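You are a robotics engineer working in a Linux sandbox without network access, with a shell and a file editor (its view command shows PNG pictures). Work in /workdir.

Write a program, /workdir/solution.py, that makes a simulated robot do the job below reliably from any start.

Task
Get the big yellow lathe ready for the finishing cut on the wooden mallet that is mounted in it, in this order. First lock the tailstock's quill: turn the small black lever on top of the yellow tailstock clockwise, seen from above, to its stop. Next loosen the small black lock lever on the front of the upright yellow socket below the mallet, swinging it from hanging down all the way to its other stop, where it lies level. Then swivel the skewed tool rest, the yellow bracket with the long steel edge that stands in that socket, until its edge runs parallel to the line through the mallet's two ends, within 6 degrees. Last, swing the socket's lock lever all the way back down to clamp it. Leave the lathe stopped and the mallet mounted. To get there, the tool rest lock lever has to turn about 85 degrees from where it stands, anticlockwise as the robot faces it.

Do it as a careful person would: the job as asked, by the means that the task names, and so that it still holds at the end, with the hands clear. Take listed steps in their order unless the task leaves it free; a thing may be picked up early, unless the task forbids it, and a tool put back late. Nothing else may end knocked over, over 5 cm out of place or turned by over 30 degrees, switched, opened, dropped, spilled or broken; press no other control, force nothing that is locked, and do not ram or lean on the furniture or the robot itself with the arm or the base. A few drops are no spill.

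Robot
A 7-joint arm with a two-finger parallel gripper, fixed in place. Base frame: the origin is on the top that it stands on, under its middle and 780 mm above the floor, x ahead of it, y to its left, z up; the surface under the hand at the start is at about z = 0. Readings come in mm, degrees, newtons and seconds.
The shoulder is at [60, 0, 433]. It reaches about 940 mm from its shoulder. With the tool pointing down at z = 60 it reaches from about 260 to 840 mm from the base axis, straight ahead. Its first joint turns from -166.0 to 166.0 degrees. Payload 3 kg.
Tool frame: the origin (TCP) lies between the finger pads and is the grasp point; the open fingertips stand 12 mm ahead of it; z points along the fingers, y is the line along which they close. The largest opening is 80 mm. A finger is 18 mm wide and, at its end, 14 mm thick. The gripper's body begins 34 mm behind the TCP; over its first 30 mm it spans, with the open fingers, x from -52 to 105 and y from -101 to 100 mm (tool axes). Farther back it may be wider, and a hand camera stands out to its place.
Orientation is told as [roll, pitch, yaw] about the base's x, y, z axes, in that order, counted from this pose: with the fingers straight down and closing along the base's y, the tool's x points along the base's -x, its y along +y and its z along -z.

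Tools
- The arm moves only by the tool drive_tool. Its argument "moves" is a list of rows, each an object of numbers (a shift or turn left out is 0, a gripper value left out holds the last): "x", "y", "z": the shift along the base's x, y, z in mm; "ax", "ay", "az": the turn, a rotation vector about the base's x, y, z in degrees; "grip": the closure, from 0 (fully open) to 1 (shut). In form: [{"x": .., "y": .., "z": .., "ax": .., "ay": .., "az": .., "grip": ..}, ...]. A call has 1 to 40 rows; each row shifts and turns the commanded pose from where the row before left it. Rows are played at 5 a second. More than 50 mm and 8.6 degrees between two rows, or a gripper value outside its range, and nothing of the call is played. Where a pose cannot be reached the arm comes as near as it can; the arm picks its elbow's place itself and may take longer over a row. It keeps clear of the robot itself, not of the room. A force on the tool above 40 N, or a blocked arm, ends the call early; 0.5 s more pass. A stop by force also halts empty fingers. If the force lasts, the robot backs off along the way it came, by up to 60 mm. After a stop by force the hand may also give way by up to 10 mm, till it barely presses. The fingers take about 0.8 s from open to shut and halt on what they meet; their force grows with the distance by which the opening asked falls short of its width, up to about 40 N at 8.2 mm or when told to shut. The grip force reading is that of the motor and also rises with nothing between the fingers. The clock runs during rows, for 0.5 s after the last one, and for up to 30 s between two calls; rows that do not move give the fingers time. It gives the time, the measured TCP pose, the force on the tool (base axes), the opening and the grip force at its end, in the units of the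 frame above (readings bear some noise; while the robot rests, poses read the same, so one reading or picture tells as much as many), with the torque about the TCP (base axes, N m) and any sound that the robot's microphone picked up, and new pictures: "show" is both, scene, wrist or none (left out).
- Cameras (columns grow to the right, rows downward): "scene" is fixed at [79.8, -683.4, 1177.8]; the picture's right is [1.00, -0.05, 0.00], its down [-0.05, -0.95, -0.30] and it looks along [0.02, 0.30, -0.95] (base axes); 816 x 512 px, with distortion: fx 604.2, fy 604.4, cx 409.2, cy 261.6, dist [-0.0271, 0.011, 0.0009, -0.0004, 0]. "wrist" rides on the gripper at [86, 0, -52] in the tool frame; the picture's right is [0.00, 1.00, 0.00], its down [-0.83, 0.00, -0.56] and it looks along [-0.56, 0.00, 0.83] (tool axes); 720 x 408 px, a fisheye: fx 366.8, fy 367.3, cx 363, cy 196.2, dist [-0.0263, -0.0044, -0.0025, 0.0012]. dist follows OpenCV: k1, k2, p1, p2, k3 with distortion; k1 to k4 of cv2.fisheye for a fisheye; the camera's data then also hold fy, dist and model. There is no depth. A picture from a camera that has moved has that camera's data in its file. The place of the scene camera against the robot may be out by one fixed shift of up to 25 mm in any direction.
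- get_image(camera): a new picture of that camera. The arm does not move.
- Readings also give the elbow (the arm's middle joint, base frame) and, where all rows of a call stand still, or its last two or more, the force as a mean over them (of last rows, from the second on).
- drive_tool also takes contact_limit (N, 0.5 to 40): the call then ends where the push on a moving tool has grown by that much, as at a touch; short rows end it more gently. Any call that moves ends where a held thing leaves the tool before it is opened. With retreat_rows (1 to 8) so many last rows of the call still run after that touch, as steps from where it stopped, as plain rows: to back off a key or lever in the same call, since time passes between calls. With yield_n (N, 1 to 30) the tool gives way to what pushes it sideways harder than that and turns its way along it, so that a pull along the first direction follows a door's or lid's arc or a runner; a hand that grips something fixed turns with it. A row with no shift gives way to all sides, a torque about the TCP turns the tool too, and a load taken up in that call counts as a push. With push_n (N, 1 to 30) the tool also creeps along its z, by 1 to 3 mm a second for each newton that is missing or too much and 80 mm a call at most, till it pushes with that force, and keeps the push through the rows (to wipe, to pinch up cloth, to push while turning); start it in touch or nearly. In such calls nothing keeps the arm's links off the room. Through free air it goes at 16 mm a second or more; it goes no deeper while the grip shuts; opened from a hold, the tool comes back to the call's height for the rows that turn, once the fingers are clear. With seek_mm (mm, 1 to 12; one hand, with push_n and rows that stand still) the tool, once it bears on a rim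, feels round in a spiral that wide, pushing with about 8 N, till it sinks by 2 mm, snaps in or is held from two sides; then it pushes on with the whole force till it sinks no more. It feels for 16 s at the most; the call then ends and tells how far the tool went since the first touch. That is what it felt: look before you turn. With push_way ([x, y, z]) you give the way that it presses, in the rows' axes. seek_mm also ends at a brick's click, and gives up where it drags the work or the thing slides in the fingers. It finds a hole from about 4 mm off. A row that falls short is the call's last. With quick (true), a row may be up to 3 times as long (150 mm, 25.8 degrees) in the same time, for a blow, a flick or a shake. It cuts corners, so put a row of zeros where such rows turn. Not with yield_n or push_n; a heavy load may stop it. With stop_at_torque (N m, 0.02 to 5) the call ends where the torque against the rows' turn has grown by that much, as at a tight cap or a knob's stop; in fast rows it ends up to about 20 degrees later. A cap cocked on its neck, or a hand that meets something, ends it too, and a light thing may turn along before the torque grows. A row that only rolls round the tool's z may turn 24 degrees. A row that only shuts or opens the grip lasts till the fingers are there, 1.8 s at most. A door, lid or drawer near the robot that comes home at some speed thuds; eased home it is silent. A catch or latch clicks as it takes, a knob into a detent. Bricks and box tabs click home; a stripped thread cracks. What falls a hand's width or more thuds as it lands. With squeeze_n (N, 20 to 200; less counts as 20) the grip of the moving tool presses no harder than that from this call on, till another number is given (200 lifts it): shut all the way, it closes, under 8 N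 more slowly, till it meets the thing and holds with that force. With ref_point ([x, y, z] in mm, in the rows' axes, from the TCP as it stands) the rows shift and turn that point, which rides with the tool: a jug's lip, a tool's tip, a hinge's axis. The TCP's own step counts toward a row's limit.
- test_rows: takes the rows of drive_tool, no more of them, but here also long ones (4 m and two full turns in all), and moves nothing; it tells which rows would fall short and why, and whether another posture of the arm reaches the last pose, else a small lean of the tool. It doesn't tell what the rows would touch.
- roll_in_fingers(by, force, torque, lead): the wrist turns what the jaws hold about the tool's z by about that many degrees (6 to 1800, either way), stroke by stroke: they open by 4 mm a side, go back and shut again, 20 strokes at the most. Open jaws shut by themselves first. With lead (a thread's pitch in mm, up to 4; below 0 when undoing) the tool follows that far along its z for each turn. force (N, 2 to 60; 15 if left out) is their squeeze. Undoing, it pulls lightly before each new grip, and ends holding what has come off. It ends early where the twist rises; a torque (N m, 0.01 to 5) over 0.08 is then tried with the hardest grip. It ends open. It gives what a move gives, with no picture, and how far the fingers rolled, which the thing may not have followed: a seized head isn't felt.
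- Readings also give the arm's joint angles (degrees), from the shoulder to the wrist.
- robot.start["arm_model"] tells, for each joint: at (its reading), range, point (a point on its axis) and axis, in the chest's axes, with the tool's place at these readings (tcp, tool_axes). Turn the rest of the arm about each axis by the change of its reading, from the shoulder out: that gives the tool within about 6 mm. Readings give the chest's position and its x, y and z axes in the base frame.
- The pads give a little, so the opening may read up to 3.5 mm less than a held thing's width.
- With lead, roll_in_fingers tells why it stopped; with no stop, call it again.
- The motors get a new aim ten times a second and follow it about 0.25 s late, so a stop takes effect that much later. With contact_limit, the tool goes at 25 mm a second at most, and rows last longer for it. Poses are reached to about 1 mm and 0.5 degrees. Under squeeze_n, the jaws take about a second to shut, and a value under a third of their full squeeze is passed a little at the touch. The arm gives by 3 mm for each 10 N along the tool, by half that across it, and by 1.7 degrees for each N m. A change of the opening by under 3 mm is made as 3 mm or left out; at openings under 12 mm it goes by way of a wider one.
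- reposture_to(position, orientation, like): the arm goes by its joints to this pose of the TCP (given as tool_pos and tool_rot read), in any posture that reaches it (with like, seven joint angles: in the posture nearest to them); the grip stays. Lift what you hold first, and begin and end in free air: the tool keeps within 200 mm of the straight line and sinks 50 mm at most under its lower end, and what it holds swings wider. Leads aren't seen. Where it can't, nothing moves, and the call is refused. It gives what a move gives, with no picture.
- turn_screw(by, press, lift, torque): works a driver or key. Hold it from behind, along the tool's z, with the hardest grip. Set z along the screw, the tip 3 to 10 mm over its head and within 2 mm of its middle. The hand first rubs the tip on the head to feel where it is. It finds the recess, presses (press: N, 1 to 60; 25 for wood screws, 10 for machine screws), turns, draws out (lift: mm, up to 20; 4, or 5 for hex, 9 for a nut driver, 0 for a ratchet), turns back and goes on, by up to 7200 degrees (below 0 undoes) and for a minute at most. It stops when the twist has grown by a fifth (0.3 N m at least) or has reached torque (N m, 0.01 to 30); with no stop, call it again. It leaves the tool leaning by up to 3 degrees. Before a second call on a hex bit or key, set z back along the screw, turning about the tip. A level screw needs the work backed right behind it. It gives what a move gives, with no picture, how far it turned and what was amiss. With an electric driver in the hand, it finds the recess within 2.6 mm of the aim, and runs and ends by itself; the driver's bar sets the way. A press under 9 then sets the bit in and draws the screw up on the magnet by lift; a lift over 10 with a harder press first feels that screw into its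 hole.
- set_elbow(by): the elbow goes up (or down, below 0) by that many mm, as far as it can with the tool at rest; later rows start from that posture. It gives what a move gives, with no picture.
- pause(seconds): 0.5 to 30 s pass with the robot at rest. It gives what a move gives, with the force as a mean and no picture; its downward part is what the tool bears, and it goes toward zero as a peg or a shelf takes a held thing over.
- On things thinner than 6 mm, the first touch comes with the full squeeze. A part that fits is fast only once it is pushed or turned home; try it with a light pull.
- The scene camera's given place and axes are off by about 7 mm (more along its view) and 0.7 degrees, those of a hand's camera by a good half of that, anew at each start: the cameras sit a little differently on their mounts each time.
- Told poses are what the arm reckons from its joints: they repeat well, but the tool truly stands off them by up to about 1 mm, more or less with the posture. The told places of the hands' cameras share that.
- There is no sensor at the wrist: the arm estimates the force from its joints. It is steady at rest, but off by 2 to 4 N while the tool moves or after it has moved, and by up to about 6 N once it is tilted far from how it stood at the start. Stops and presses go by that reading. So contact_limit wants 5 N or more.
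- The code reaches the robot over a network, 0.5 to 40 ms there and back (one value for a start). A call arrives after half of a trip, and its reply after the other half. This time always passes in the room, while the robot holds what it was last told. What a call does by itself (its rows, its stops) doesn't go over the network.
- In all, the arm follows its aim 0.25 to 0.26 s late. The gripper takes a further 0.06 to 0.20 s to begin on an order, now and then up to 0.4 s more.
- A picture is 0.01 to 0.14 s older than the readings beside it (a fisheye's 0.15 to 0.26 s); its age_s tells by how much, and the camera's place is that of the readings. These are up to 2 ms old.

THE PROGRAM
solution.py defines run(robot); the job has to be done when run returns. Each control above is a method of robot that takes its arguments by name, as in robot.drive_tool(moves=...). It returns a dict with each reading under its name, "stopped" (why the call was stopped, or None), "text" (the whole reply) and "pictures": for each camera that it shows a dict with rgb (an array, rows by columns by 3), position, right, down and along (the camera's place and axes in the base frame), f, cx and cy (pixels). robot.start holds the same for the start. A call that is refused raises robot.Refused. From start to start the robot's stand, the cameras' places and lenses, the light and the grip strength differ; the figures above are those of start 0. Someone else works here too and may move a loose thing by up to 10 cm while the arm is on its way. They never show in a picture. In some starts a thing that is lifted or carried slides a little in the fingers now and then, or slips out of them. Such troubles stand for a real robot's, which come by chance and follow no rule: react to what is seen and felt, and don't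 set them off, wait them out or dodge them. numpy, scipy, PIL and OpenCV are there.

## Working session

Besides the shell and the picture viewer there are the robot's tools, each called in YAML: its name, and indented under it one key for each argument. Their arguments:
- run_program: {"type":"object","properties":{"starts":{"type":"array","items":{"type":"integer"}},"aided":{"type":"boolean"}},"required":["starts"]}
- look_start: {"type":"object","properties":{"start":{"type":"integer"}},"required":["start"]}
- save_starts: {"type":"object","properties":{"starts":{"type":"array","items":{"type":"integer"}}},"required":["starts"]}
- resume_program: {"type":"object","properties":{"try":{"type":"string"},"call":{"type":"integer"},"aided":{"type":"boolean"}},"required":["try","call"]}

Start 0 reads:
time: 0.0
tool_pos: [-61.8, -429.7, 644.9]
tool_rot: [0.0, 0.0, 0.0]
ft_force: [0.0, 0.0, 0.0]
moment: [0.0, 0.0, 0.0]
gripper_width: 79.9
gripper_force: 0.0
joint angles: [-102.5, -18.7, -2.7, 107.0, -0.9, 91.6, -105.1]
elbow: [61.0, 23.1, 758.9]
chest position: [-0.0, -0.0, 432.8]
chest axes: [[1.0, 0.0002, 0.0], [-0.0002, 1.0, 0.0], [0.0, 0.0, 1.0]]
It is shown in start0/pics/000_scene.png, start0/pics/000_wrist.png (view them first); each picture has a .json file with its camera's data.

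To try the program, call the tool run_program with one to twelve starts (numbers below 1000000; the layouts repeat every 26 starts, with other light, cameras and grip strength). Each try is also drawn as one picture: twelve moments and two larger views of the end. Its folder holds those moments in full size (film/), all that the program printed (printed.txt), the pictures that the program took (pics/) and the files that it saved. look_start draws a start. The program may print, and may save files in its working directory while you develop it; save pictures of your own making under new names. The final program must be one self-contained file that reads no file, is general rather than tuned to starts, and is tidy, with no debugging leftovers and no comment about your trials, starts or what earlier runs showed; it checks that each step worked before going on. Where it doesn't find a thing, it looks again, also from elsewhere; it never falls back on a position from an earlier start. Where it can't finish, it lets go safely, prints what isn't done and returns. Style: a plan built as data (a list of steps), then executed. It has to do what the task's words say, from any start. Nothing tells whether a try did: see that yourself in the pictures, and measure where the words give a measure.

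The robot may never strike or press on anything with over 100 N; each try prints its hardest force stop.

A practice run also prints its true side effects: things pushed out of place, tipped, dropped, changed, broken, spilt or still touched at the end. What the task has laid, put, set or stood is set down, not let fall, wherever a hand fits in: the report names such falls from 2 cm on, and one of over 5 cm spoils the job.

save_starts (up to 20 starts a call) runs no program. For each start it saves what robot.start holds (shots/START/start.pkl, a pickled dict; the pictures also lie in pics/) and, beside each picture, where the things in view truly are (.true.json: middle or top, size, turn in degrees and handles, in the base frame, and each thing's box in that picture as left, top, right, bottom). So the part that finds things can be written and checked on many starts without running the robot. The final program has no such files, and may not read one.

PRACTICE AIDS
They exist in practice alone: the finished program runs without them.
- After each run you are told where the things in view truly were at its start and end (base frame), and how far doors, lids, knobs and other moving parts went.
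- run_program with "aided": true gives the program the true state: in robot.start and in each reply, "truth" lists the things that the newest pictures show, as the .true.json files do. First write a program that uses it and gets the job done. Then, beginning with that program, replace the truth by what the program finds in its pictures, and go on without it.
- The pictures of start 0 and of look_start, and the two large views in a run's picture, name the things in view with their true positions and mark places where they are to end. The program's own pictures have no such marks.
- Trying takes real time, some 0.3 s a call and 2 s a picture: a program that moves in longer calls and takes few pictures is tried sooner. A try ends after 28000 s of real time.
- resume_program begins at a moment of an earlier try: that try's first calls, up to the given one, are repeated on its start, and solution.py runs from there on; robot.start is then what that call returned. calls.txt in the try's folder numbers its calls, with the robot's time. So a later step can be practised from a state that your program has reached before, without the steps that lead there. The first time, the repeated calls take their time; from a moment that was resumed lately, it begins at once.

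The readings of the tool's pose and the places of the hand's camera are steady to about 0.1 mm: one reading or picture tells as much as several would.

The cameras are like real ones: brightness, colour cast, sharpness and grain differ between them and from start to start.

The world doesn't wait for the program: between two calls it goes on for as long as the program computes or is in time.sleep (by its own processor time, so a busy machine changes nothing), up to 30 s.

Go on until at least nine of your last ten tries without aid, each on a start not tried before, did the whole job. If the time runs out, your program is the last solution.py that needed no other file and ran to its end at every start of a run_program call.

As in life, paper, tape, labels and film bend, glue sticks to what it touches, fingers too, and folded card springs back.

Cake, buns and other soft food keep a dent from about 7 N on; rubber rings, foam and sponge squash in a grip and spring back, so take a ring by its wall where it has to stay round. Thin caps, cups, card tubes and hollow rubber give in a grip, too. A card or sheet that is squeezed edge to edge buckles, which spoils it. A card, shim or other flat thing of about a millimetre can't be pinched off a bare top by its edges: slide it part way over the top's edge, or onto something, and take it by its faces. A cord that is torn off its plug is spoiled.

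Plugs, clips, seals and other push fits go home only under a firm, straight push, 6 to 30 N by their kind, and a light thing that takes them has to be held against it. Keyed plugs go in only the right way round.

```bash
cd /workdir; ls -laR . | head -50; cat start0/pics/*.json; nproc; free -g; python3 -V
```

```text
.:
total 16
drwxr-xr-x  4 agent agent 4096 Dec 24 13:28 .
drwxr-xr-x 22 root  root  4096 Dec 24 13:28 ..
drwxr-xr-x  2 agent agent 4096 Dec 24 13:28 pics
drwxr-xr-x  3 agent agent 4096 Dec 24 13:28 start0

./pics:
total 8
drwxr-xr-x 2 agent agent 4096 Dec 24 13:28 .
drwxr-xr-x 4 agent agent 4096 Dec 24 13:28 ..

./start0:
total 12
drwxr-xr-x 3 agent agent 4096 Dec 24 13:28 .
drwxr-xr-x 4 agent agent 4096 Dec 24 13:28 ..
drwxr-xr-x 2 agent agent 4096 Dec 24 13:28 pics

./start0/pics:
total 1132
drwxr-xr-x 2 agent agent   4096 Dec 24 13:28 .
drwxr-xr-x 3 agent agent   4096 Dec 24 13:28 ..
-rw-r--r-- 1 agent agent    274 Jan  1  1970 000_scene.json
-rw-r--r-- 1 agent agent 668017 Jan  1  1970 000_scene.png
-rw-r--r-- 1 agent agent    274 Jan  1  1970 000_wrist.json
-rw-r--r-- 1 agent agent 467456 Jan  1  1970 000_wrist.png
{"position": [79.8, -683.4, 1177.8], "right": [0.9986, -0.0526, 0.0], "down": [-0.0502, -0.9529, -0.2991], "along": [0.0157, 0.2986, -0.9542], "f": 604.2, "cx": 409.2, "cy": 261.6, "fy": 604.4, "dist": [-0.0271, 0.011, 0.0009, -0.0004, 0], "model": "radial", "age_s": 0.033}{"position": [-147.9, -429.6, 696.7], "right": [-0.0018, 1.0, -0.0013], "down": [0.8273, 0.0022, 0.5619], "along": [0.5619, -0.0001, -0.8273], "f": 366.8, "cx": 363.0, "cy": 196.2, "fy": 367.3, "dist": [-0.0263, -0.0044, -0.0025, 0.0012], "model": "fisheye", "age_s": 0.228}2
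               total        used        free      shared  buff/cache   available
Mem:               3           0           3           0           0           3
Swap:              0           0           0
Python 3.13.15
```

View /workdir/start0/pics/000_scene.png

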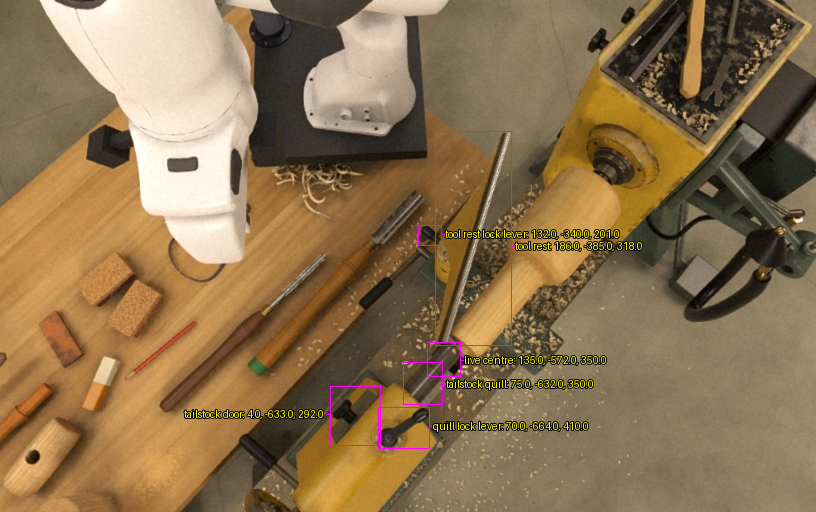

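View /workdir/start0/pics/000_wrist.png

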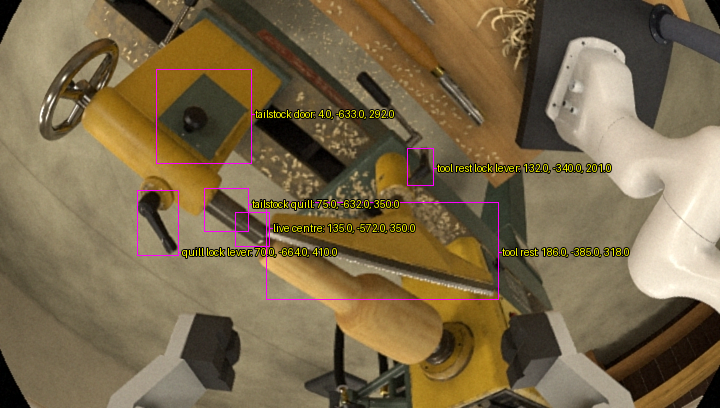

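save_starts:
  starts: [0,1,2,3,4,5,6,7,8,9,10,11,12,13,14,15,16,17,18,19]

```text
shots/0: start.pkl, pics/000_scene.true.json, pics/000_wrist.true.json
shots/1: start.pkl, pics/000_scene.true.json, pics/000_wrist.true.json
shots/2: start.pkl, pics/000_scene.true.json, pics/000_wrist.true.json
shots/3: start.pkl, pics/000_scene.true.json, pics/000_wrist.true.json
shots/4: start.pkl, pics/000_scene.true.json, pics/000_wrist.true.json
shots/5: start.pkl, pics/000_scene.true.json, pics/000_wrist.true.json
shots/6: start.pkl, pics/000_scene.true.json, pics/000_wrist.true.json
shots/7: start.pkl, pics/000_scene.true.json, pics/000_wrist.true.json
shots/8: start.pkl, pics/000_scene.true.json, pics/000_wrist.true.json
shots/9: start.pkl, pics/000_scene.true.json, pics/000_wrist.true.json
shots/10: start.pkl, pics/000_scene.true.json, pics/000_wrist.true.json
shots/11: start.pkl, pics/000_scene.true.json, pics/000_wrist.true.json
shots/12: start.pkl, pics/000_scene.true.json, pics/000_wrist.true.json
shots/13: start.pkl, pics/000_scene.true.json, pics/000_wrist.true.json
shots/14: start.pkl, pics/000_scene.true.json, pics/000_wrist.true.json
shots/15: start.pkl, pics/000_scene.true.json, pics/000_wrist.true.json
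shots/16: start.pkl, pics/000_scene.true.json, pics/000_wrist.true.json
shots/17: start.pkl, pics/000_scene.true.json, pics/000_wrist.true.json
shots/18: start.pkl, pics/000_scene.true.json, pics/000_wrist.true.json
shots/19: start.pkl, pics/000_scene.true.json, pics/000_wrist.true.json
```

save_starts:
  starts: [20,21,22,23,24,25,26,27,28,29,30,31]

```text
shots/20: start.pkl, pics/000_scene.true.json, pics/000_wrist.true.json
shots/21: start.pkl, pics/000_scene.true.json, pics/000_wrist.true.json
shots/22: start.pkl, pics/000_scene.true.json, pics/000_wrist.true.json
shots/23: start.pkl, pics/000_scene.true.json, pics/000_wrist.true.json
shots/24: start.pkl, pics/000_scene.true.json, pics/000_wrist.true.json
shots/25: start.pkl, pics/000_scene.true.json, pics/000_wrist.true.json
shots/26: start.pkl, pics/000_scene.true.json, pics/000_wrist.true.json
shots/27: start.pkl, pics/000_scene.true.json, pics/000_wrist.true.json
shots/28: start.pkl, pics/000_scene.true.json, pics/000_wrist.true.json
shots/29: start.pkl, pics/000_scene.true.json, pics/000_wrist.true.json
shots/30: start.pkl, pics/000_scene.true.json, pics/000_wrist.true.json
shots/31: start.pkl, pics/000_scene.true.json, pics/000_wrist.true.json
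```

```bash
cd /workdir; ls -R shots/0; cat shots/0/pics/000_scene.true.json; echo; cat shots/0/pics/000_wrist.true.json; echo; python3 -c "
import pickle
d=pickle.load(open('shots/0/start.pkl','rb'))
for k,v in d.items():
    if k=='pictures':
        for c,p in v.items():
            print(c,{a:(b if a!='rgb' else b.shape) for a,b in p.items()})
    else: print(k,':',v)
"; pip list 2>/dev/null
```

```text
shots/0:
pics
start.pkl

shots/0/pics:
000_scene.json
000_scene.png
000_scene.true.json
000_wrist.json
000_wrist.png
000_wrist.true.json
{"time_s": 0.0, "things": [{"name": "quill lock lever", "centre": [70.0, -664.0, 410.0], "handles": [[93.0, -651.0, 422.0]], "moves": "turns", "axis": [0.0, 0.0, 1.0], "pivot": [60.0, -670.0, 387.0], "now": 80.0, "shut_open": [0.0, 90.0], "box": [378, 407, 429, 448]}, {"name": "tool rest lock lever", "centre": [132.0, -340.0, 201.0], "handles": [[126.0, -335.0, 176.0]], "moves": "turns", "axis": [-0.71, 0.71, 0.0], "pivot": [153.0, -361.0, 215.0], "now": 0.0, "shut_open": [0.0, 90.0], "box": [418, 225, 441, 245]}, {"name": "tool rest", "centre": [186.0, -385.0, 318.0], "handles": [[149.0, -502.0, 343.0]], "moves": "turns", "axis": [0.0, 0.0, 1.0], "pivot": [173.0, -382.0, 270.0], "now": 19.7, "shut_open": [-25.0, 25.0], "box": [435, 131, 511, 345]}, {"name": "live centre", "centre": [135.0, -572.0, 350.0], "moves": "turns", "axis": [-0.71, -0.71, 0.0], "pivot": [134.0, -573.0, 350.0], "now": 0.0, "shut_open": [0.0, 360.0], "box": [427, 342, 460, 376]}, {"name": "tailstock quill", "centre": [75.0, -632.0, 350.0], "moves": "slides", "axis": [0.71, 0.71, 0.0], "now": -0.2, "shut_open": [-40.0, 40.0], "box": [403, 362, 442, 404]}, {"name": "tailstock door", "centre": [4.0, -633.0, 292.0], "handles": [[-6.0, -628.0, 321.0]], "moves": "turns",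 "axis": [-0.2, 0.2, -0.96], "pivot": [36.0, -602.0, 281.0], "now": -0.0, "shut_open": [0.0, 100.0], "box": [330, 386, 380, 445]}]}
{"time_s": 0.0, "things": [{"name": "quill lock lever", "centre": [70.0, -664.0, 410.0], "handles": [[93.0, -651.0, 422.0]], "moves": "turns", "axis": [0.0, 0.0, 1.0], "pivot": [60.0, -670.0, 387.0], "now": 80.0, "shut_open": [0.0, 90.0], "box": [137, 190, 178, 255]}, {"name": "tool rest lock lever", "centre": [132.0, -340.0, 201.0], "handles": [[126.0, -335.0, 176.0]], "moves": "turns", "axis": [-0.71, 0.71, 0.0], "pivot": [153.0, -361.0, 215.0], "now": 0.0, "shut_open": [0.0, 90.0], "box": [407, 148, 433, 185]}, {"name": "tool rest", "centre": [186.0, -385.0, 318.0], "handles": [[149.0, -502.0, 343.0]], "moves": "turns", "axis": [0.0, 0.0, 1.0], "pivot": [173.0, -382.0, 270.0], "now": 19.7, "shut_open": [-25.0, 25.0], "box": [266, 202, 498, 299]}, {"name": "live centre", "centre": [135.0, -572.0, 350.0], "moves": "turns", "axis": [-0.71, -0.71, 0.0], "pivot": [134.0, -573.0, 350.0], "now": 0.0, "shut_open": [0.0, 360.0], "box": [235, 212, 269, 246]}, {"name": "tailstock quill", "centre": [75.0, -632.0, 350.0], "moves": "slides", "axis": [0.71, 0.71, 0.0], "now": -0.2, "shut_open": [-40.0, 40.0], "box": [204, 188, 248, 231]}, {"name": "tailstock door", "centre": [4.0, -633.0, 292.0], "handles": [[-6.0, -628.0, 321.0]], "moves": "turns", "axis": [-0.2, 0.2, -0.96], "pivot": [36.0, -602.0, 281.0], "now": -0.0, "shut_open": [0.0, 100.0], "box": [156, 69, 251, 163]}]}
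stopped : None
text : time: 0.0
tool_pos: [-61.8, -429.7, 644.9]
tool_rot: [0.0, 0.0, 0.0]
ft_force: [0.0, 0.0, 0.0]
moment: [0.0, 0.0, 0.0]
gripper_width: 79.9
gripper_force: 0.0
joint angles: [-102.5, -18.7, -2.7, 107.0, -0.9, 91.6, -105.1]
elbow: [61.0, 23.1, 758.9]
chest position: [-0.0, -0.0, 432.8]
chest axes: [[1.0, 0.0002, 0.0], [-0.0002, 1.0, 0.0], [0.0, 0.0, 1.0]]
time : 0.0
tool_pos : [-61.8, -429.7, 644.9]
tool_rot : [0.0, 0.0, 0.0]
ft_force : [0.0, 0.0, 0.0]
moment : [0.0, 0.0, 0.0]
gripper_width : 79.9
gripper_force : 0.0
joint angles : [-102.5, -18.7, -2.7, 107.0, -0.9, 91.6, -105.1]
elbow : [61.0, 23.1, 758.9]
chest position : [-0.0, -0.0, 432.8]
chest axes : [[1.0, 0.0002, 0.0], [-0.0002, 1.0, 0.0], [0.0, 0.0, 1.0]]
scene {'position': array([  79.8, -683.4, 1177.8]), 'right': array([ 0.9986, -0.0526,  0.    ]), 'down': array([-0.0502, -0.9529, -0.2991]), 'along': array([ 0.0157,  0.2986, -0.9542]), 'f': 604.2, 'cx': 409.2, 'cy': 261.6, 'fy': 604.4, 'dist': array([-0.0271,  0.011 ,  0.0009, -0.0004,  0.    ]), 'model': 'radial', 'age_s': 0.033, 'rgb': (512, 816, 3)}
wrist {'position': array([-147.9, -429.6,  696.7]), 'right': array([-0.0018,  1.    , -0.0013]), 'down': array([0.8273, 0.0022, 0.5619]), 'along': array([ 5.619e-01, -1.000e-04, -8.273e-01]), 'f': 366.8, 'cx': 363.0, 'cy': 196.2, 'fy': 367.3, 'dist': array([-0.0263, -0.0044, -0.0025,  0.0012]), 'model': 'fisheye', 'age_s': 0.228, 'rgb': (408, 720, 3)}
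arm_model : {'at': [-102.47, -18.66, -2.71, 107.04, -0.86, 91.61, -105.08], 'range': [[-164.0, 164.0], [-99.0, 99.0], [-164.0, 164.0], [6.0, 174.0], [-164.0, 164.0], [-33.0, 179.0], [-209.0, 119.0]], 'point': [[60.0, 0.0, 0.0], [60.0, 0.0, 0.0], [81.8, 98.7, 299.4], [61.2, 23.3, 325.8], [-39.2, -344.8, 419.0], [-39.2, -344.8, 419.0], [-62.0, -429.8, 312.0]], 'axis': [[0.0, 0.0, 1.0], [0.9764, -0.2159, 0.0], [0.0691, 0.3124, 0.9474], [0.9657, -0.2594, 0.0151], [-0.2597, -0.9653, 0.0279], [0.9657, -0.2598, 0.0], [0.0001, 0.0001, -1.0]], 'slides': [False, False, False, False, False, False, False], 'tcp': [-62.0, -429.7, 212.0], 'tool_axes': [[-1.0, -0.0004, -0.0001], [-0.0004, 1.0, 0.0001], [0.0001, 0.0001, -1.0]]}
```

```bash
cd /workdir; cat > tab.py <<'E'
import pickle,json,numpy as np
for s in range(32):
    d=pickle.load(open(f'shots/{s}/start.pkl','rb'))
    T={}
    for c in ('scene','wrist'):
        for t in json.load(open(f'shots/{s}/pics/000_{c}.true.json'))['things']:
            T[t['name']]=t
    q=T.get('quill lock lever');l=T.get('tool rest lock lever');r=T.get('tool rest')
    print(s,d['tool_pos'],d['tool_rot'],d['joint angles'],'cam',d['pictures']['scene']['position'], d['pictures']['scene']['rgb'].shape,d['pictures']['wrist']['rgb'].shape)
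    for t in (q,l,r):
        if t: print('    ',t['name'],t['pivot'],t['axis'],t['handles'],t['now'])
    print('    ',list(T))
E
python3 tab.py; python3 -c "
import numpy,scipy,cv2,PIL;print(numpy.__version__,scipy.__version__,cv2.__version__,PIL.__version__)"; python3 -c "import matplotlib"; python3 -c "import sklearn"; python3 -c "import torch"
```

```text
0 [-61.8, -429.7, 644.9] [0.0, 0.0, 0.0] [-102.5, -18.7, -2.7, 107.0, -0.9, 91.6, -105.1] cam [  79.8 -683.4 1177.8] (512, 816, 3) (408, 720, 3)
     quill lock lever [60.0, -670.0, 387.0] [0.0, 0.0, 1.0] [[93.0, -651.0, 422.0]] 80.0
     tool rest lock lever [153.0, -361.0, 215.0] [-0.71, 0.71, 0.0] [[126.0, -335.0, 176.0]] 0.0
     tool rest [173.0, -382.0, 270.0] [0.0, 0.0, 1.0] [[149.0, -502.0, 343.0]] 19.7
     ['quill lock lever', 'tool rest lock lever', 'tool rest', 'live centre', 'tailstock quill', 'tailstock door']
1 [224.0, -411.0, 630.9] [-0.1, 0.0, 0.1] [-63.2, -20.0, -4.0, 110.4, -1.4, 89.5, -67.0] cam [  11.4 -337.9 1215.5] (512, 816, 3) (408, 720, 3)
     quill lock lever [95.0, -706.0, 387.0] [0.0, 0.0, 1.0] [[128.0, -686.0, 422.0]] 80.0
     tool rest lock lever [188.0, -397.0, 215.0] [-0.71, 0.71, 0.0] [[161.0, -370.0, 176.0]] 0.0
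     tool rest [208.0, -417.0, 270.0] [0.0, 0.0, 1.0] [[184.0, -537.0, 343.0]] 19.7
     ['quill lock lever', 'tool rest lock lever', 'tool rest', 'mallet blank', 'live centre', 'wire brush', 'small spanner', 'direction knob', 'tailstock quill', 'headstock mat', 'indexing bar']
2 [257.2, -286.0, 555.6] [0.0, 0.0, -0.3] [-11.5, -46.9, -30.5, 135.0, -21.8, 87.7, -32.2] cam [  23.7 -484.8 1216.1] (512, 816, 3) (408, 720, 3)
     quill lock lever [130.0, -670.0, 387.0] [0.0, 0.0, 1.0] [[163.0, -651.0, 422.0]] 80.0
     tool rest lock lever [223.0, -361.0, 215.0] [-0.71, 0.71, 0.0] [[197.0, -335.0, 176.0]] 0.0
     tool rest [244.0, -382.0, 270.0] [0.0, 0.0, 1.0] [[219.0, -502.0, 343.0]] 19.7
     ['quill lock lever', 'tool rest lock lever', 'tool rest', 'mallet blank', 'hexagon bar', 'wire brush', 'small spanner', 'indexing bar', 'headstock mat', 'live centre', 'stop button', 'start button', 'tailstock quill', 'centre drift']
3 [-90.1, -476.9, 655.7] [0.0, 0.0, 0.0] [-106.6, -8.8, -0.8, 95.4, -0.1, 93.3, -107.4] cam [ 190.  -129.3 1168.4] (512, 816, 3) (408, 720, 3)
     quill lock lever [60.0, -670.0, 387.0] [0.0, 0.0, 1.0] [[93.0, -651.0, 422.0]] 80.0
     tool rest lock lever [153.0, -361.0, 215.0] [-0.71, 0.71, 0.0] [[126.0, -335.0, 176.0]] 0.0
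     tool rest [173.0, -382.0, 270.0] [0.0, 0.0, 1.0] [[149.0, -502.0, 343.0]] 19.7
     ['quill lock lever', 'tool rest lock lever', 'tool rest', 'tailstock quill', 'live centre', 'tailstock door', 'tailstock hand wheel']
4 [315.1, -223.6, 655.5] [0.0, 0.0, 0.1] [-12.4, -39.1, -17.8, 119.4, -11.2, 98.2, -28.1] cam [  97.2 -326.8 1255.5] (512, 816, 3) (408, 720, 3)
     quill lock lever [95.0, -706.0, 387.0] [0.0, 0.0, 1.0] [[128.0, -686.0, 422.0]] 80.0
     tool rest lock lever [188.0, -397.0, 215.0] [-0.71, 0.71, 0.0] [[161.0, -370.0, 176.0]] 0.0
     tool rest [208.0, -417.0, 270.0] [0.0, 0.0, 1.0] [[184.0, -537.0, 343.0]] 19.7
     ['quill lock lever', 'tool rest lock lever', 'tool rest', 'hexagon bar', 'wire brush', 'indexing bar', 'direction knob', 'headstock mat', 'small spanner', 'centre drift', 'spindle lock knob', 'stop button', 'mallet blank', 'speed dial', 'lathe spindle']
5 [401.6, -302.5, 638.0] [0.0, 0.0, 0.0] [-16.1, -18.7, -20.6, 106.7, -6.5, 90.9, -35.7] cam [  15.8 -665.  1184.6] (512, 816, 3) (408, 720, 3)
     quill lock lever [130.0, -670.0, 387.0] [0.0, 0.0, 1.0] [[163.0, -651.0, 422.0]] 80.0
     tool rest lock lever [223.0, -361.0, 215.0] [-0.71, 0.71, 0.0] [[197.0, -335.0, 176.0]] 0.0
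     tool rest [244.0, -382.0, 270.0] [0.0, 0.0, 1.0] [[219.0, -502.0, 343.0]] 19.7
     ['quill lock lever', 'tool rest lock lever', 'tool rest', 'hexagon bar', 'wire brush', 'small spanner', 'headstock mat', 'indexing bar', 'direction knob', 'mallet blank', 'centre drift', 'blow gun', 'stop button', 'spindle lock knob', 'start button', 'lathe spindle']
6 [295.5, -292.7, 612.8] [0.0, 0.0, 0.0] [-22.4, -34.9, -20.2, 122.9, -11.4, 90.3, -39.3] cam [ -81.4 -469.2 1219.6] (512, 816, 3) (408, 720, 3)
     quill lock lever [60.0, -670.0, 387.0] [0.0, 0.0, 1.0] [[93.0, -651.0, 422.0]] 80.0
     tool rest lock lever [153.0, -361.0, 215.0] [-0.71, 0.71, 0.0] [[126.0, -335.0, 176.0]] 0.0
     tool rest [173.0, -382.0, 270.0] [0.0, 0.0, 1.0] [[149.0, -502.0, 343.0]] 19.7
     ['quill lock lever', 'tool rest lock lever', 'tool rest', 'hexagon bar', 'wire brush', 'small spanner', 'direction knob', 'headstock mat', 'indexing bar', 'mallet blank', 'centre drift', 'stop button', 'spindle lock knob', 'blow gun', 'start button', 'live centre']
7 [211.4, -468.3, 657.5] [0.0, 0.0, 0.0] [-71.6, -10.1, -0.4, 96.5, -0.1, 93.5, -72.0] cam [-102.1 -557.1 1193.4] (512, 816, 3) (408, 720, 3)
     quill lock lever [95.0, -706.0, 387.0] [0.0, 0.0, 1.0] [[128.0, -686.0, 422.0]] 80.0
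     tool rest lock lever [188.0, -397.0, 215.0] [-0.71, 0.71, 0.0] [[161.0, -370.0, 176.0]] 0.0
     tool rest [208.0, -417.0, 270.0] [0.0, 0.0, 1.0] [[184.0, -537.0, 343.0]] 19.7
     ['quill lock lever', 'tool rest lock lever', 'tool rest', 'mallet blank', 'live centre', 'tailstock quill', 'hexagon bar', 'wire brush', 'small spanner']
8 [266.2, -458.6, 632.2] [0.0, 0.0, 0.0] [-64.8, -9.3, -0.9, 99.5, -0.1, 89.8, -65.7] cam [ -27.  -660.6 1170. ] (512, 816, 3) (408, 720, 3)
     quill lock lever [130.0, -670.0, 387.0] [0.0, 0.0, 1.0] [[163.0, -651.0, 422.0]] 80.0
     tool rest lock lever [223.0, -361.0, 215.0] [-0.71, 0.71, 0.0] [[197.0, -335.0, 176.0]] 0.0
     tool rest [244.0, -382.0, 270.0] [0.0, 0.0, 1.0] [[219.0, -502.0, 343.0]] 19.7
     ['quill lock lever', 'tool rest lock lever', 'tool rest', 'mallet blank', 'live centre', 'tailstock quill', 'hexagon bar', 'wire brush', 'tool rest post', 'tailstock door', 'blow gun']
9 [362.9, -297.0, 616.8] [0.0, 0.0, 0.0] [-22.8, -24.8, -16.7, 115.6, -6.9, 88.3, -37.8] cam [ -42.  -560.4 1219.2] (512, 816, 3) (408, 720, 3)
     quill lock lever [60.0, -670.0, 387.0] [0.0, 0.0, 1.0] [[93.0, -651.0, 422.0]] 80.0
     tool rest lock lever [153.0, -361.0, 215.0] [-0.71, 0.71, 0.0] [[126.0, -335.0, 176.0]] 0.0
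     tool rest [173.0, -382.0, 270.0] [0.0, 0.0, 1.0] [[149.0, -502.0, 343.0]] 19.7
     ['quill lock lever', 'tool rest lock lever', 'tool rest', 'hexagon bar', 'wire brush', 'small spanner', 'headstock mat', 'indexing bar', 'direction knob', 'mallet blank', 'centre drift', 'blow gun', 'stop button', 'spindle lock knob', 'start button', 'lathe spindle']
10 [-113.9, -429.0, 584.8] [-0.1, 0.0, 0.0] [-109.7, -17.6, -2.1, 114.9, -0.6, 82.6, -111.5] cam [  10.1 -741.8 1533.8] (512, 816, 3) (408, 720, 3)
     quill lock lever [95.0, -706.0, 387.0] [0.0, 0.0, 1.0] [[128.0, -686.0, 422.0]] 80.0
     tool rest lock lever [188.0, -397.0, 215.0] [-0.71, 0.71, 0.0] [[161.0, -370.0, 176.0]] 0.0
     tool rest [208.0, -417.0, 270.0] [0.0, 0.0, 1.0] [[184.0, -537.0, 343.0]] 19.7
     ['quill lock lever', 'tool rest lock lever', 'tool rest', 'tailstock quill', 'tailstock door', 'live centre']
11 [474.6, -242.0, 574.5] [0.0, -0.1, 0.0] [-25.3, -14.7, -4.4, 113.6, -1.1, 81.0, -29.4] cam [ 197.6 -178.1 1261.8] (512, 816, 3) (408, 720, 3)
     quill lock lever [130.0, -670.0, 387.0] [0.0, 0.0, 1.0] [[163.0, -651.0, 422.0]] 80.0
     tool rest lock lever [223.0, -361.0, 215.0] [-0.71, 0.71, 0.0] [[197.0, -335.0, 176.0]] 0.0
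     tool rest [244.0, -382.0, 270.0] [0.0, 0.0, 1.0] [[219.0, -502.0, 343.0]] 19.7
     ['quill lock lever', 'tool rest lock lever', 'tool rest', 'hexagon bar', 'wire brush', 'small spanner', 'headstock mat', 'indexing bar', 'direction knob', 'centre drift', 'spindle lock knob', 'stop button', 'mallet blank', 'lathe spindle', 'blow gun', 'speed dial']
12 [-221.8, -427.1, 636.9] [0.0, 0.0, 0.0] [-122.5, -7.5, -0.8, 96.9, -0.1, 90.6, -123.3] cam [ 117.  -134.1 1160.9] (512, 816, 3) (408, 720, 3)
     quill lock lever [95.0, -706.0, 387.0] [0.0, 0.0, 1.0] [[128.0, -686.0, 422.0]] 80.0
     tool rest lock lever [188.0, -397.0, 215.0] [-0.71, 0.71, 0.0] [[161.0, -370.0, 176.0]] 0.0
     tool rest [208.0, -417.0, 270.0] [0.0, 0.0, 1.0] [[184.0, -537.0, 343.0]] 19.7
     ['quill lock lever', 'tool rest lock lever', 'tool rest']
13 [532.9, 157.4, 655.9] [0.0, 0.1, -0.2] [14.3, -9.0, 3.6, 95.6, 0.6, 93.5, 18.1] cam [ 404.   394.5 1212.9] (512, 816, 3) (408, 720, 3)
     quill lock lever [432.0, 516.0, 387.0] [0.0, 0.0, 1.0] [[395.0, 526.0, 422.0]] 80.0
     tool rest lock lever [148.0, 363.0, 215.0] [0.0, -1.0, 0.0] [[148.0, 326.0, 176.0]] 0.0
     tool rest [148.0, 392.0, 270.0] [0.0, 0.0, 1.0] [[250.0, 460.0, 343.0]] 19.7
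     ['quill lock lever', 'tool rest lock lever', 'tool rest']
14 [100.9, -414.4, 603.2] [0.0, 0.0, 0.0] [-81.7, -25.2, -2.1, 119.1, -0.9, 86.1, -83.5] cam [ 200.7 -497.7 1218.8] (512, 816, 3) (408, 720, 3)
     quill lock lever [95.0, -706.0, 387.0] [0.0, 0.0, 1.0] [[128.0, -686.0, 422.0]] 80.0
     tool rest lock lever [188.0, -397.0, 215.0] [-0.71, 0.71, 0.0] [[161.0, -370.0, 176.0]] 0.0
     tool rest [208.0, -417.0, 270.0] [0.0, 0.0, 1.0] [[184.0, -537.0, 343.0]] 19.7
     ['quill lock lever', 'tool rest lock lever', 'tool rest', 'live centre', 'mallet blank', 'tailstock quill', 'tailstock door', 'hexagon bar']
15 [-47.0, -388.0, 591.4] [-0.1, 0.0, -0.1] [-101.3, -28.1, -3.1, 123.2, -1.4, 84.8, -103.9] cam [  87.1 -595.  1202.8] (512, 816, 3) (408, 720, 3)
     quill lock lever [130.0, -670.0, 387.0] [0.0, 0.0, 1.0] [[163.0, -651.0, 422.0]] 80.0
     tool rest lock lever [223.0, -361.0, 215.0] [-0.71, 0.71, 0.0] [[197.0, -335.0, 176.0]] 0.0
     tool rest [244.0, -382.0, 270.0] [0.0, 0.0, 1.0] [[219.0, -502.0, 343.0]] 19.7
     ['quill lock lever', 'tool rest lock lever', 'tool rest', 'tailstock quill', 'live centre', 'tailstock door']
16 [-44.0, -516.8, 662.0] [0.0, 0.0, 0.0] [-99.8, -3.4, -1.5, 88.4, -0.1, 95.0, -101.3] cam [  44.  -685.8 1187.4] (512, 816, 3) (408, 720, 3)
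     quill lock lever [95.0, -706.0, 387.0] [0.0, 0.0, 1.0] [[128.0, -686.0, 422.0]] 80.0
     tool rest lock lever [188.0, -397.0, 215.0] [-0.71, 0.71, 0.0] [[161.0, -370.0, 176.0]] 0.0
     tool rest [208.0, -417.0, 270.0] [0.0, 0.0, 1.0] [[184.0, -537.0, 343.0]] 19.7
     ['quill lock lever', 'tool rest lock lever', 'tool rest', 'tailstock quill', 'live centre', 'tailstock door', 'tailstock hand wheel']
17 [425.2, -239.7, 564.2] [0.0, -0.1, 0.1] [-24.3, -22.6, -7.4, 122.4, -2.9, 80.0, -30.8] cam [ 116.4 -264.8 1260.1] (512, 816, 3) (408, 720, 3)
     quill lock lever [130.0, -670.0, 387.0] [0.0, 0.0, 1.0] [[163.0, -651.0, 422.0]] 80.0
     tool rest lock lever [223.0, -361.0, 215.0] [-0.71, 0.71, 0.0] [[197.0, -335.0, 176.0]] 0.0
     tool rest [244.0, -382.0, 270.0] [0.0, 0.0, 1.0] [[219.0, -502.0, 343.0]] 19.7
     ['quill lock lever', 'tool rest lock lever', 'tool rest', 'hexagon bar', 'wire brush', 'small spanner', 'headstock mat', 'indexing bar', 'direction knob', 'centre drift', 'stop button', 'mallet blank', 'spindle lock knob', 'start button', 'lathe spindle', 'blow gun']
18 [135.2, -400.0, 558.7] [0.0, 0.0, 0.0] [-77.3, -27.7, -1.6, 127.6, -0.8, 80.0, -78.6] cam [ 250.5 -407.  1214.9] (512, 816, 3) (408, 720, 3)
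     quill lock lever [130.0, -670.0, 387.0] [0.0, 0.0, 1.0] [[163.0, -651.0, 422.0]] 80.0
     tool rest lock lever [223.0, -361.0, 215.0] [-0.71, 0.71, 0.0] [[197.0, -335.0, 176.0]] 0.0
     tool rest [244.0, -382.0, 270.0] [0.0, 0.0, 1.0] [[219.0, -502.0, 343.0]] 19.7
     ['quill lock lever', 'tool rest lock lever', 'tool rest', 'live centre', 'tailstock quill', 'mallet blank', 'tailstock door', 'tool rest post', 'hexagon bar', 'banjo lock lever']
19 [442.1, -218.4, 637.1] [0.1, 0.0, 0.0] [-23.4, -20.2, -5.1, 109.5, -1.7, 90.6, -28.2] cam [ -26.4 -160.5 1227.1] (512, 816, 3) (408, 720, 3)
     quill lock lever [130.0, -670.0, 387.0] [0.0, 0.0, 1.0] [[163.0, -651.0, 422.0]] 80.0
     tool rest lock lever [223.0, -361.0, 215.0] [-0.71, 0.71, 0.0] [[197.0, -335.0, 176.0]] 0.0
     tool rest [244.0, -382.0, 270.0] [0.0, 0.0, 1.0] [[219.0, -502.0, 343.0]] 19.7
     ['quill lock lever', 'tool rest lock lever', 'tool rest', 'hexagon bar', 'wire brush', 'indexing bar', 'small spanner', 'headstock mat', 'direction knob', 'centre drift', 'spindle lock knob', 'stop button', 'mallet blank', 'start button', 'lathe spindle', 'blow gun']
20 [212.1, -374.4, 627.5] [0.0, 0.0, 0.0] [-61.6, -26.7, -4.7, 116.7, -2.1, 90.0, -65.8] cam [-169.7 -464.5 1167.9] (512, 816, 3) (408, 720, 3)
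     quill lock lever [130.0, -670.0, 387.0] [0.0, 0.0, 1.0] [[163.0, -651.0, 422.0]] 80.0
     tool rest lock lever [223.0, -361.0, 215.0] [-0.71, 0.71, 0.0] [[197.0, -335.0, 176.0]] 0.0
     tool rest [244.0, -382.0, 270.0] [0.0, 0.0, 1.0] [[219.0, -502.0, 343.0]] 19.7
     ['quill lock lever', 'tool rest lock lever', 'tool rest', 'mallet blank', 'live centre', 'tailstock quill', 'hexagon bar', 'wire brush', 'tool rest post', 'direction knob', 'small spanner', 'tailstock door', 'headstock mat']
21 [465.0, -261.2, 575.7] [0.0, 0.0, 0.0] [-21.9, -14.5, -9.5, 113.1, -2.4, 81.3, -30.8] cam [  18.5 -555.1 1230.1] (512, 816, 3) (408, 720, 3)
     quill lock lever [130.0, -670.0, 387.0] [0.0, 0.0, 1.0] [[163.0, -651.0, 422.0]] 80.0
     tool rest lock lever [223.0, -361.0, 215.0] [-0.71, 0.71, 0.0] [[197.0, -335.0, 176.0]] 0.0
     tool rest [244.0, -382.0, 270.0] [0.0, 0.0, 1.0] [[219.0, -502.0, 343.0]] 19.7
     ['quill lock lever', 'tool rest lock lever', 'tool rest', 'hexagon bar', 'wire brush', 'small spanner', 'headstock mat', 'indexing bar', 'direction knob', 'centre drift', 'mallet blank', 'stop button', 'spindle lock knob', 'blow gun', 'start button', 'lathe spindle']
22 [-53.4, -538.3, 615.5] [0.0, 0.0, 0.0] [-101.2, -1.2, -0.7, 92.8, 0.0, 88.4, -101.9] cam [ 160.9  -63.5 1508.6] (512, 816, 3) (408, 720, 3)
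     quill lock lever [130.0, -670.0, 387.0] [0.0, 0.0, 1.0] [[163.0, -651.0, 422.0]] 80.0
     tool rest lock lever [223.0, -361.0, 215.0] [-0.71, 0.71, 0.0] [[197.0, -335.0, 176.0]] 0.0
     tool rest [244.0, -382.0, 270.0] [0.0, 0.0, 1.0] [[219.0, -502.0, 343.0]] 19.7
     ['quill lock lever', 'tool rest lock lever', 'tool rest', 'tailstock quill', 'tailstock door', 'tailstock hand wheel', 'live centre']
23 [327.8, -357.2, 609.6] [0.0, 0.0, 0.0] [-16.4, -23.5, -29.1, 113.2, -11.1, 87.6, -43.0] cam [ 238.6 -195.4 1214.3] (512, 816, 3) (408, 720, 3)
     quill lock lever [516.0, -332.0, 387.0] [0.0, 0.0, 1.0] [[526.0, -295.0, 422.0]] 80.0
     tool rest lock lever [363.0, -48.0, 215.0] [-1.0, 0.0, 0.0] [[326.0, -48.0, 176.0]] 0.0
     tool rest [392.0, -48.0, 270.0] [0.0, 0.0, 1.0] [[460.0, -150.0, 343.0]] 19.7
     ['quill lock lever', 'tool rest lock lever', 'tool rest', 'tailstock quill', 'tailstock door', 'live centre', 'tailstock hand wheel', 'tailstock']
24 [415.5, -204.6, 605.8] [0.0, 0.0, -0.1] [-24.3, -26.3, -4.4, 119.6, -1.9, 86.7, -28.0] cam [ -20.4 -502.3 1234.2] (512, 816, 3) (408, 720, 3)
     quill lock lever [130.0, -670.0, 387.0] [0.0, 0.0, 1.0] [[163.0, -651.0, 422.0]] 80.0
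     tool rest lock lever [223.0, -361.0, 215.0] [-0.71, 0.71, 0.0] [[197.0, -335.0, 176.0]] 0.0
     tool rest [244.0, -382.0, 270.0] [0.0, 0.0, 1.0] [[219.0, -502.0, 343.0]] 19.7
     ['quill lock lever', 'tool rest lock lever', 'tool rest', 'hexagon bar', 'wire brush', 'indexing bar', 'headstock mat', 'direction knob', 'small spanner', 'centre drift', 'spindle lock knob', 'stop button', 'start button', 'mallet blank', 'lathe spindle', 'speed dial']
25 [-143.7, -533.6, 604.4] [0.0, 0.0, 0.0] [-109.9, 2.4, -1.0, 90.0, 0.0, 87.6, -110.9] cam [ 203.5 -210.8 1160.6] (512, 816, 3) (408, 720, 3)
     quill lock lever [130.0, -670.0, 387.0] [0.0, 0.0, 1.0] [[163.0, -651.0, 422.0]] 80.0
     tool rest lock lever [223.0, -361.0, 215.0] [-0.71, 0.71, 0.0] [[197.0, -335.0, 176.0]] 0.0
     tool rest [244.0, -382.0, 270.0] [0.0, 0.0, 1.0] [[219.0, -502.0, 343.0]] 19.7
     ['quill lock lever', 'tool rest lock lever', 'tool rest', 'tailstock hand wheel', 'tailstock door', 'tailstock quill', 'live centre']
26 [282.2, -246.3, 648.3] [-0.1, 0.1, 0.1] [-10.7, -42.8, -22.2, 121.3, -15.2, 99.0, -29.9] cam [ -19.4 -353.4 1238.6] (512, 816, 3) (408, 720, 3)
     quill lock lever [60.0, -670.0, 387.0] [0.0, 0.0, 1.0] [[93.0, -651.0, 422.0]] 80.0
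     tool rest lock lever [153.0, -361.0, 215.0] [-0.71, 0.71, 0.0] [[126.0, -335.0, 176.0]] 0.0
     tool rest [173.0, -382.0, 270.0] [0.0, 0.0, 1.0] [[149.0, -502.0, 343.0]] 19.7
     ['quill lock lever', 'tool rest lock lever', 'tool rest', 'hexagon bar', 'wire brush', 'indexing bar', 'direction knob', 'small spanner', 'headstock mat', 'mallet blank', 'centre drift', 'stop button', 'spindle lock knob', 'blow gun', 'lathe spindle']
27 [1.8, -388.0, 576.1] [0.0, 0.0, 0.1] [-93.8, -30.1, -3.6, 127.0, -1.9, 83.1, -96.8] cam [  41.2 -667.8 1192.5] (512, 816, 3) (408, 720, 3)
     quill lock lever [95.0, -706.0, 387.0] [0.0, 0.0, 1.0] [[128.0, -686.0, 422.0]] 80.0
     tool rest lock lever [188.0, -397.0, 215.0] [-0.71, 0.71, 0.0] [[161.0, -370.0, 176.0]] 0.0
     tool rest [208.0, -417.0, 270.0] [0.0, 0.0, 1.0] [[184.0, -537.0, 343.0]] 19.7
     ['quill lock lever', 'tool rest lock lever', 'tool rest', 'live centre', 'tailstock quill', 'tailstock door', 'mallet blank', 'tool rest post']
28 [142.4, -363.4, 569.8] [0.0, 0.0, 0.0] [-71.3, -33.8, -4.4, 130.7, -2.5, 83.1, -74.7] cam [ 156.5 -680.8 1177.4] (512, 816, 3) (408, 720, 3)
     quill lock lever [130.0, -670.0, 387.0] [0.0, 0.0, 1.0] [[163.0, -651.0, 422.0]] 80.0
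     tool rest lock lever [223.0, -361.0, 215.0] [-0.71, 0.71, 0.0] [[197.0, -335.0, 176.0]] 0.0
     tool rest [244.0, -382.0, 270.0] [0.0, 0.0, 1.0] [[219.0, -502.0, 343.0]] 19.7
     ['quill lock lever', 'tool rest lock lever', 'tool rest', 'live centre', 'mallet blank', 'tailstock quill', 'tailstock door', 'hexagon bar']
29 [-42.4, -424.7, 615.8] [0.0, 0.0, 0.0] [-100.3, -21.4, -2.6, 113.9, -0.9, 87.5, -102.7] cam [   8.7 -577.4 1207.4] (512, 816, 3) (408, 720, 3)
     quill lock lever [60.0, -670.0, 387.0] [0.0, 0.0, 1.0] [[93.0, -651.0, 422.0]] 80.0
     tool rest lock lever [153.0, -361.0, 215.0] [-0.71, 0.71, 0.0] [[126.0, -335.0, 176.0]] 0.0
     tool rest [173.0, -382.0, 270.0] [0.0, 0.0, 1.0] [[149.0, -502.0, 343.0]] 19.7
     ['quill lock lever', 'tool rest lock lever', 'tool rest', 'live centre', 'tailstock quill', 'tailstock door', 'mallet blank', 'tailstock hand wheel']
30 [118.9, -442.2, 654.2] [0.0, 0.0, 0.0] [-77.4, -18.3, -4.0, 105.3, -1.2, 93.0, -81.3] cam [ -91.9 -441.4 1204.3] (512, 816, 3) (408, 720, 3)
     quill lock lever [95.0, -706.0, 387.0] [0.0, 0.0, 1.0] [[128.0, -686.0, 422.0]] 80.0
     tool rest lock lever [188.0, -397.0, 215.0] [-0.71, 0.71, 0.0] [[161.0, -370.0, 176.0]] 0.0
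     tool rest [208.0, -417.0, 270.0] [0.0, 0.0, 1.0] [[184.0, -537.0, 343.0]] 19.7
     ['quill lock lever', 'tool rest lock lever', 'tool rest', 'live centre', 'mallet blank', 'tailstock quill', 'tailstock door']
31 [226.9, -316.7, 562.4] [0.0, 0.0, 0.0] [-56.2, -36.6, -4.5, 133.7, -2.7, 82.8, -59.4] cam [-138.9 -240.  1161.6] (512, 816, 3) (408, 720, 3)
     quill lock lever [130.0, -670.0, 387.0] [0.0, 0.0, 1.0] [[163.0, -651.0, 422.0]] 80.0
     tool rest lock lever [223.0, -361.0, 215.0] [-0.71, 0.71, 0.0] [[197.0, -335.0, 176.0]] 0.0
     tool rest [244.0, -382.0, 270.0] [0.0, 0.0, 1.0] [[219.0, -502.0, 343.0]] 19.7
     ['quill lock lever', 'tool rest lock lever', 'tool rest', 'mallet blank', 'hexagon bar', 'live centre', 'direction knob', 'wire brush', 'tool rest post', 'small spanner', 'tailstock quill', 'indexing bar', 'headstock mat', 'stop button', 'start button', 'tailstock door']
2.3.5 1.16.1 4.12.0 12.3.0Traceback (most recent call last):
  File "<string>", line 1, in <module>
    import matplotlib
ModuleNotFoundError: No module named 'matplotlib'
Traceback (most recent call last):
  File "<string>", line 1, in <module>
    import sklearn
ModuleNotFoundError: No module named 'sklearn'
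Traceback (most recent call last):
  File "<string>", line 1, in <module>
    import torch
ModuleNotFoundError: No module named 'torch'
```

```bash
cd /workdir; mkdir -p v; cat > mont.py <<'E'
import cv2,numpy as np
for c in ('scene','wrist'):
  for k in range(3):
    ims=[]
    for s in range(k*9,k*9+9):
        im=cv2.imread(f'shots/{s}/pics/000_{c}.png')
        im=cv2.resize(im,(612,384) if c=='scene' else (612,347))
        cv2.putText(im,str(s),(5,25),0,0.9,(0,0,255),2)
        ims.append(im)
    cv2.imwrite(f'v/m_{c}_{k}.png',np.vstack([np.hstack(ims[i*3:i*3+3]) for i in range(3)]))
E
python3 mont.py
```

```text
(no output)
```

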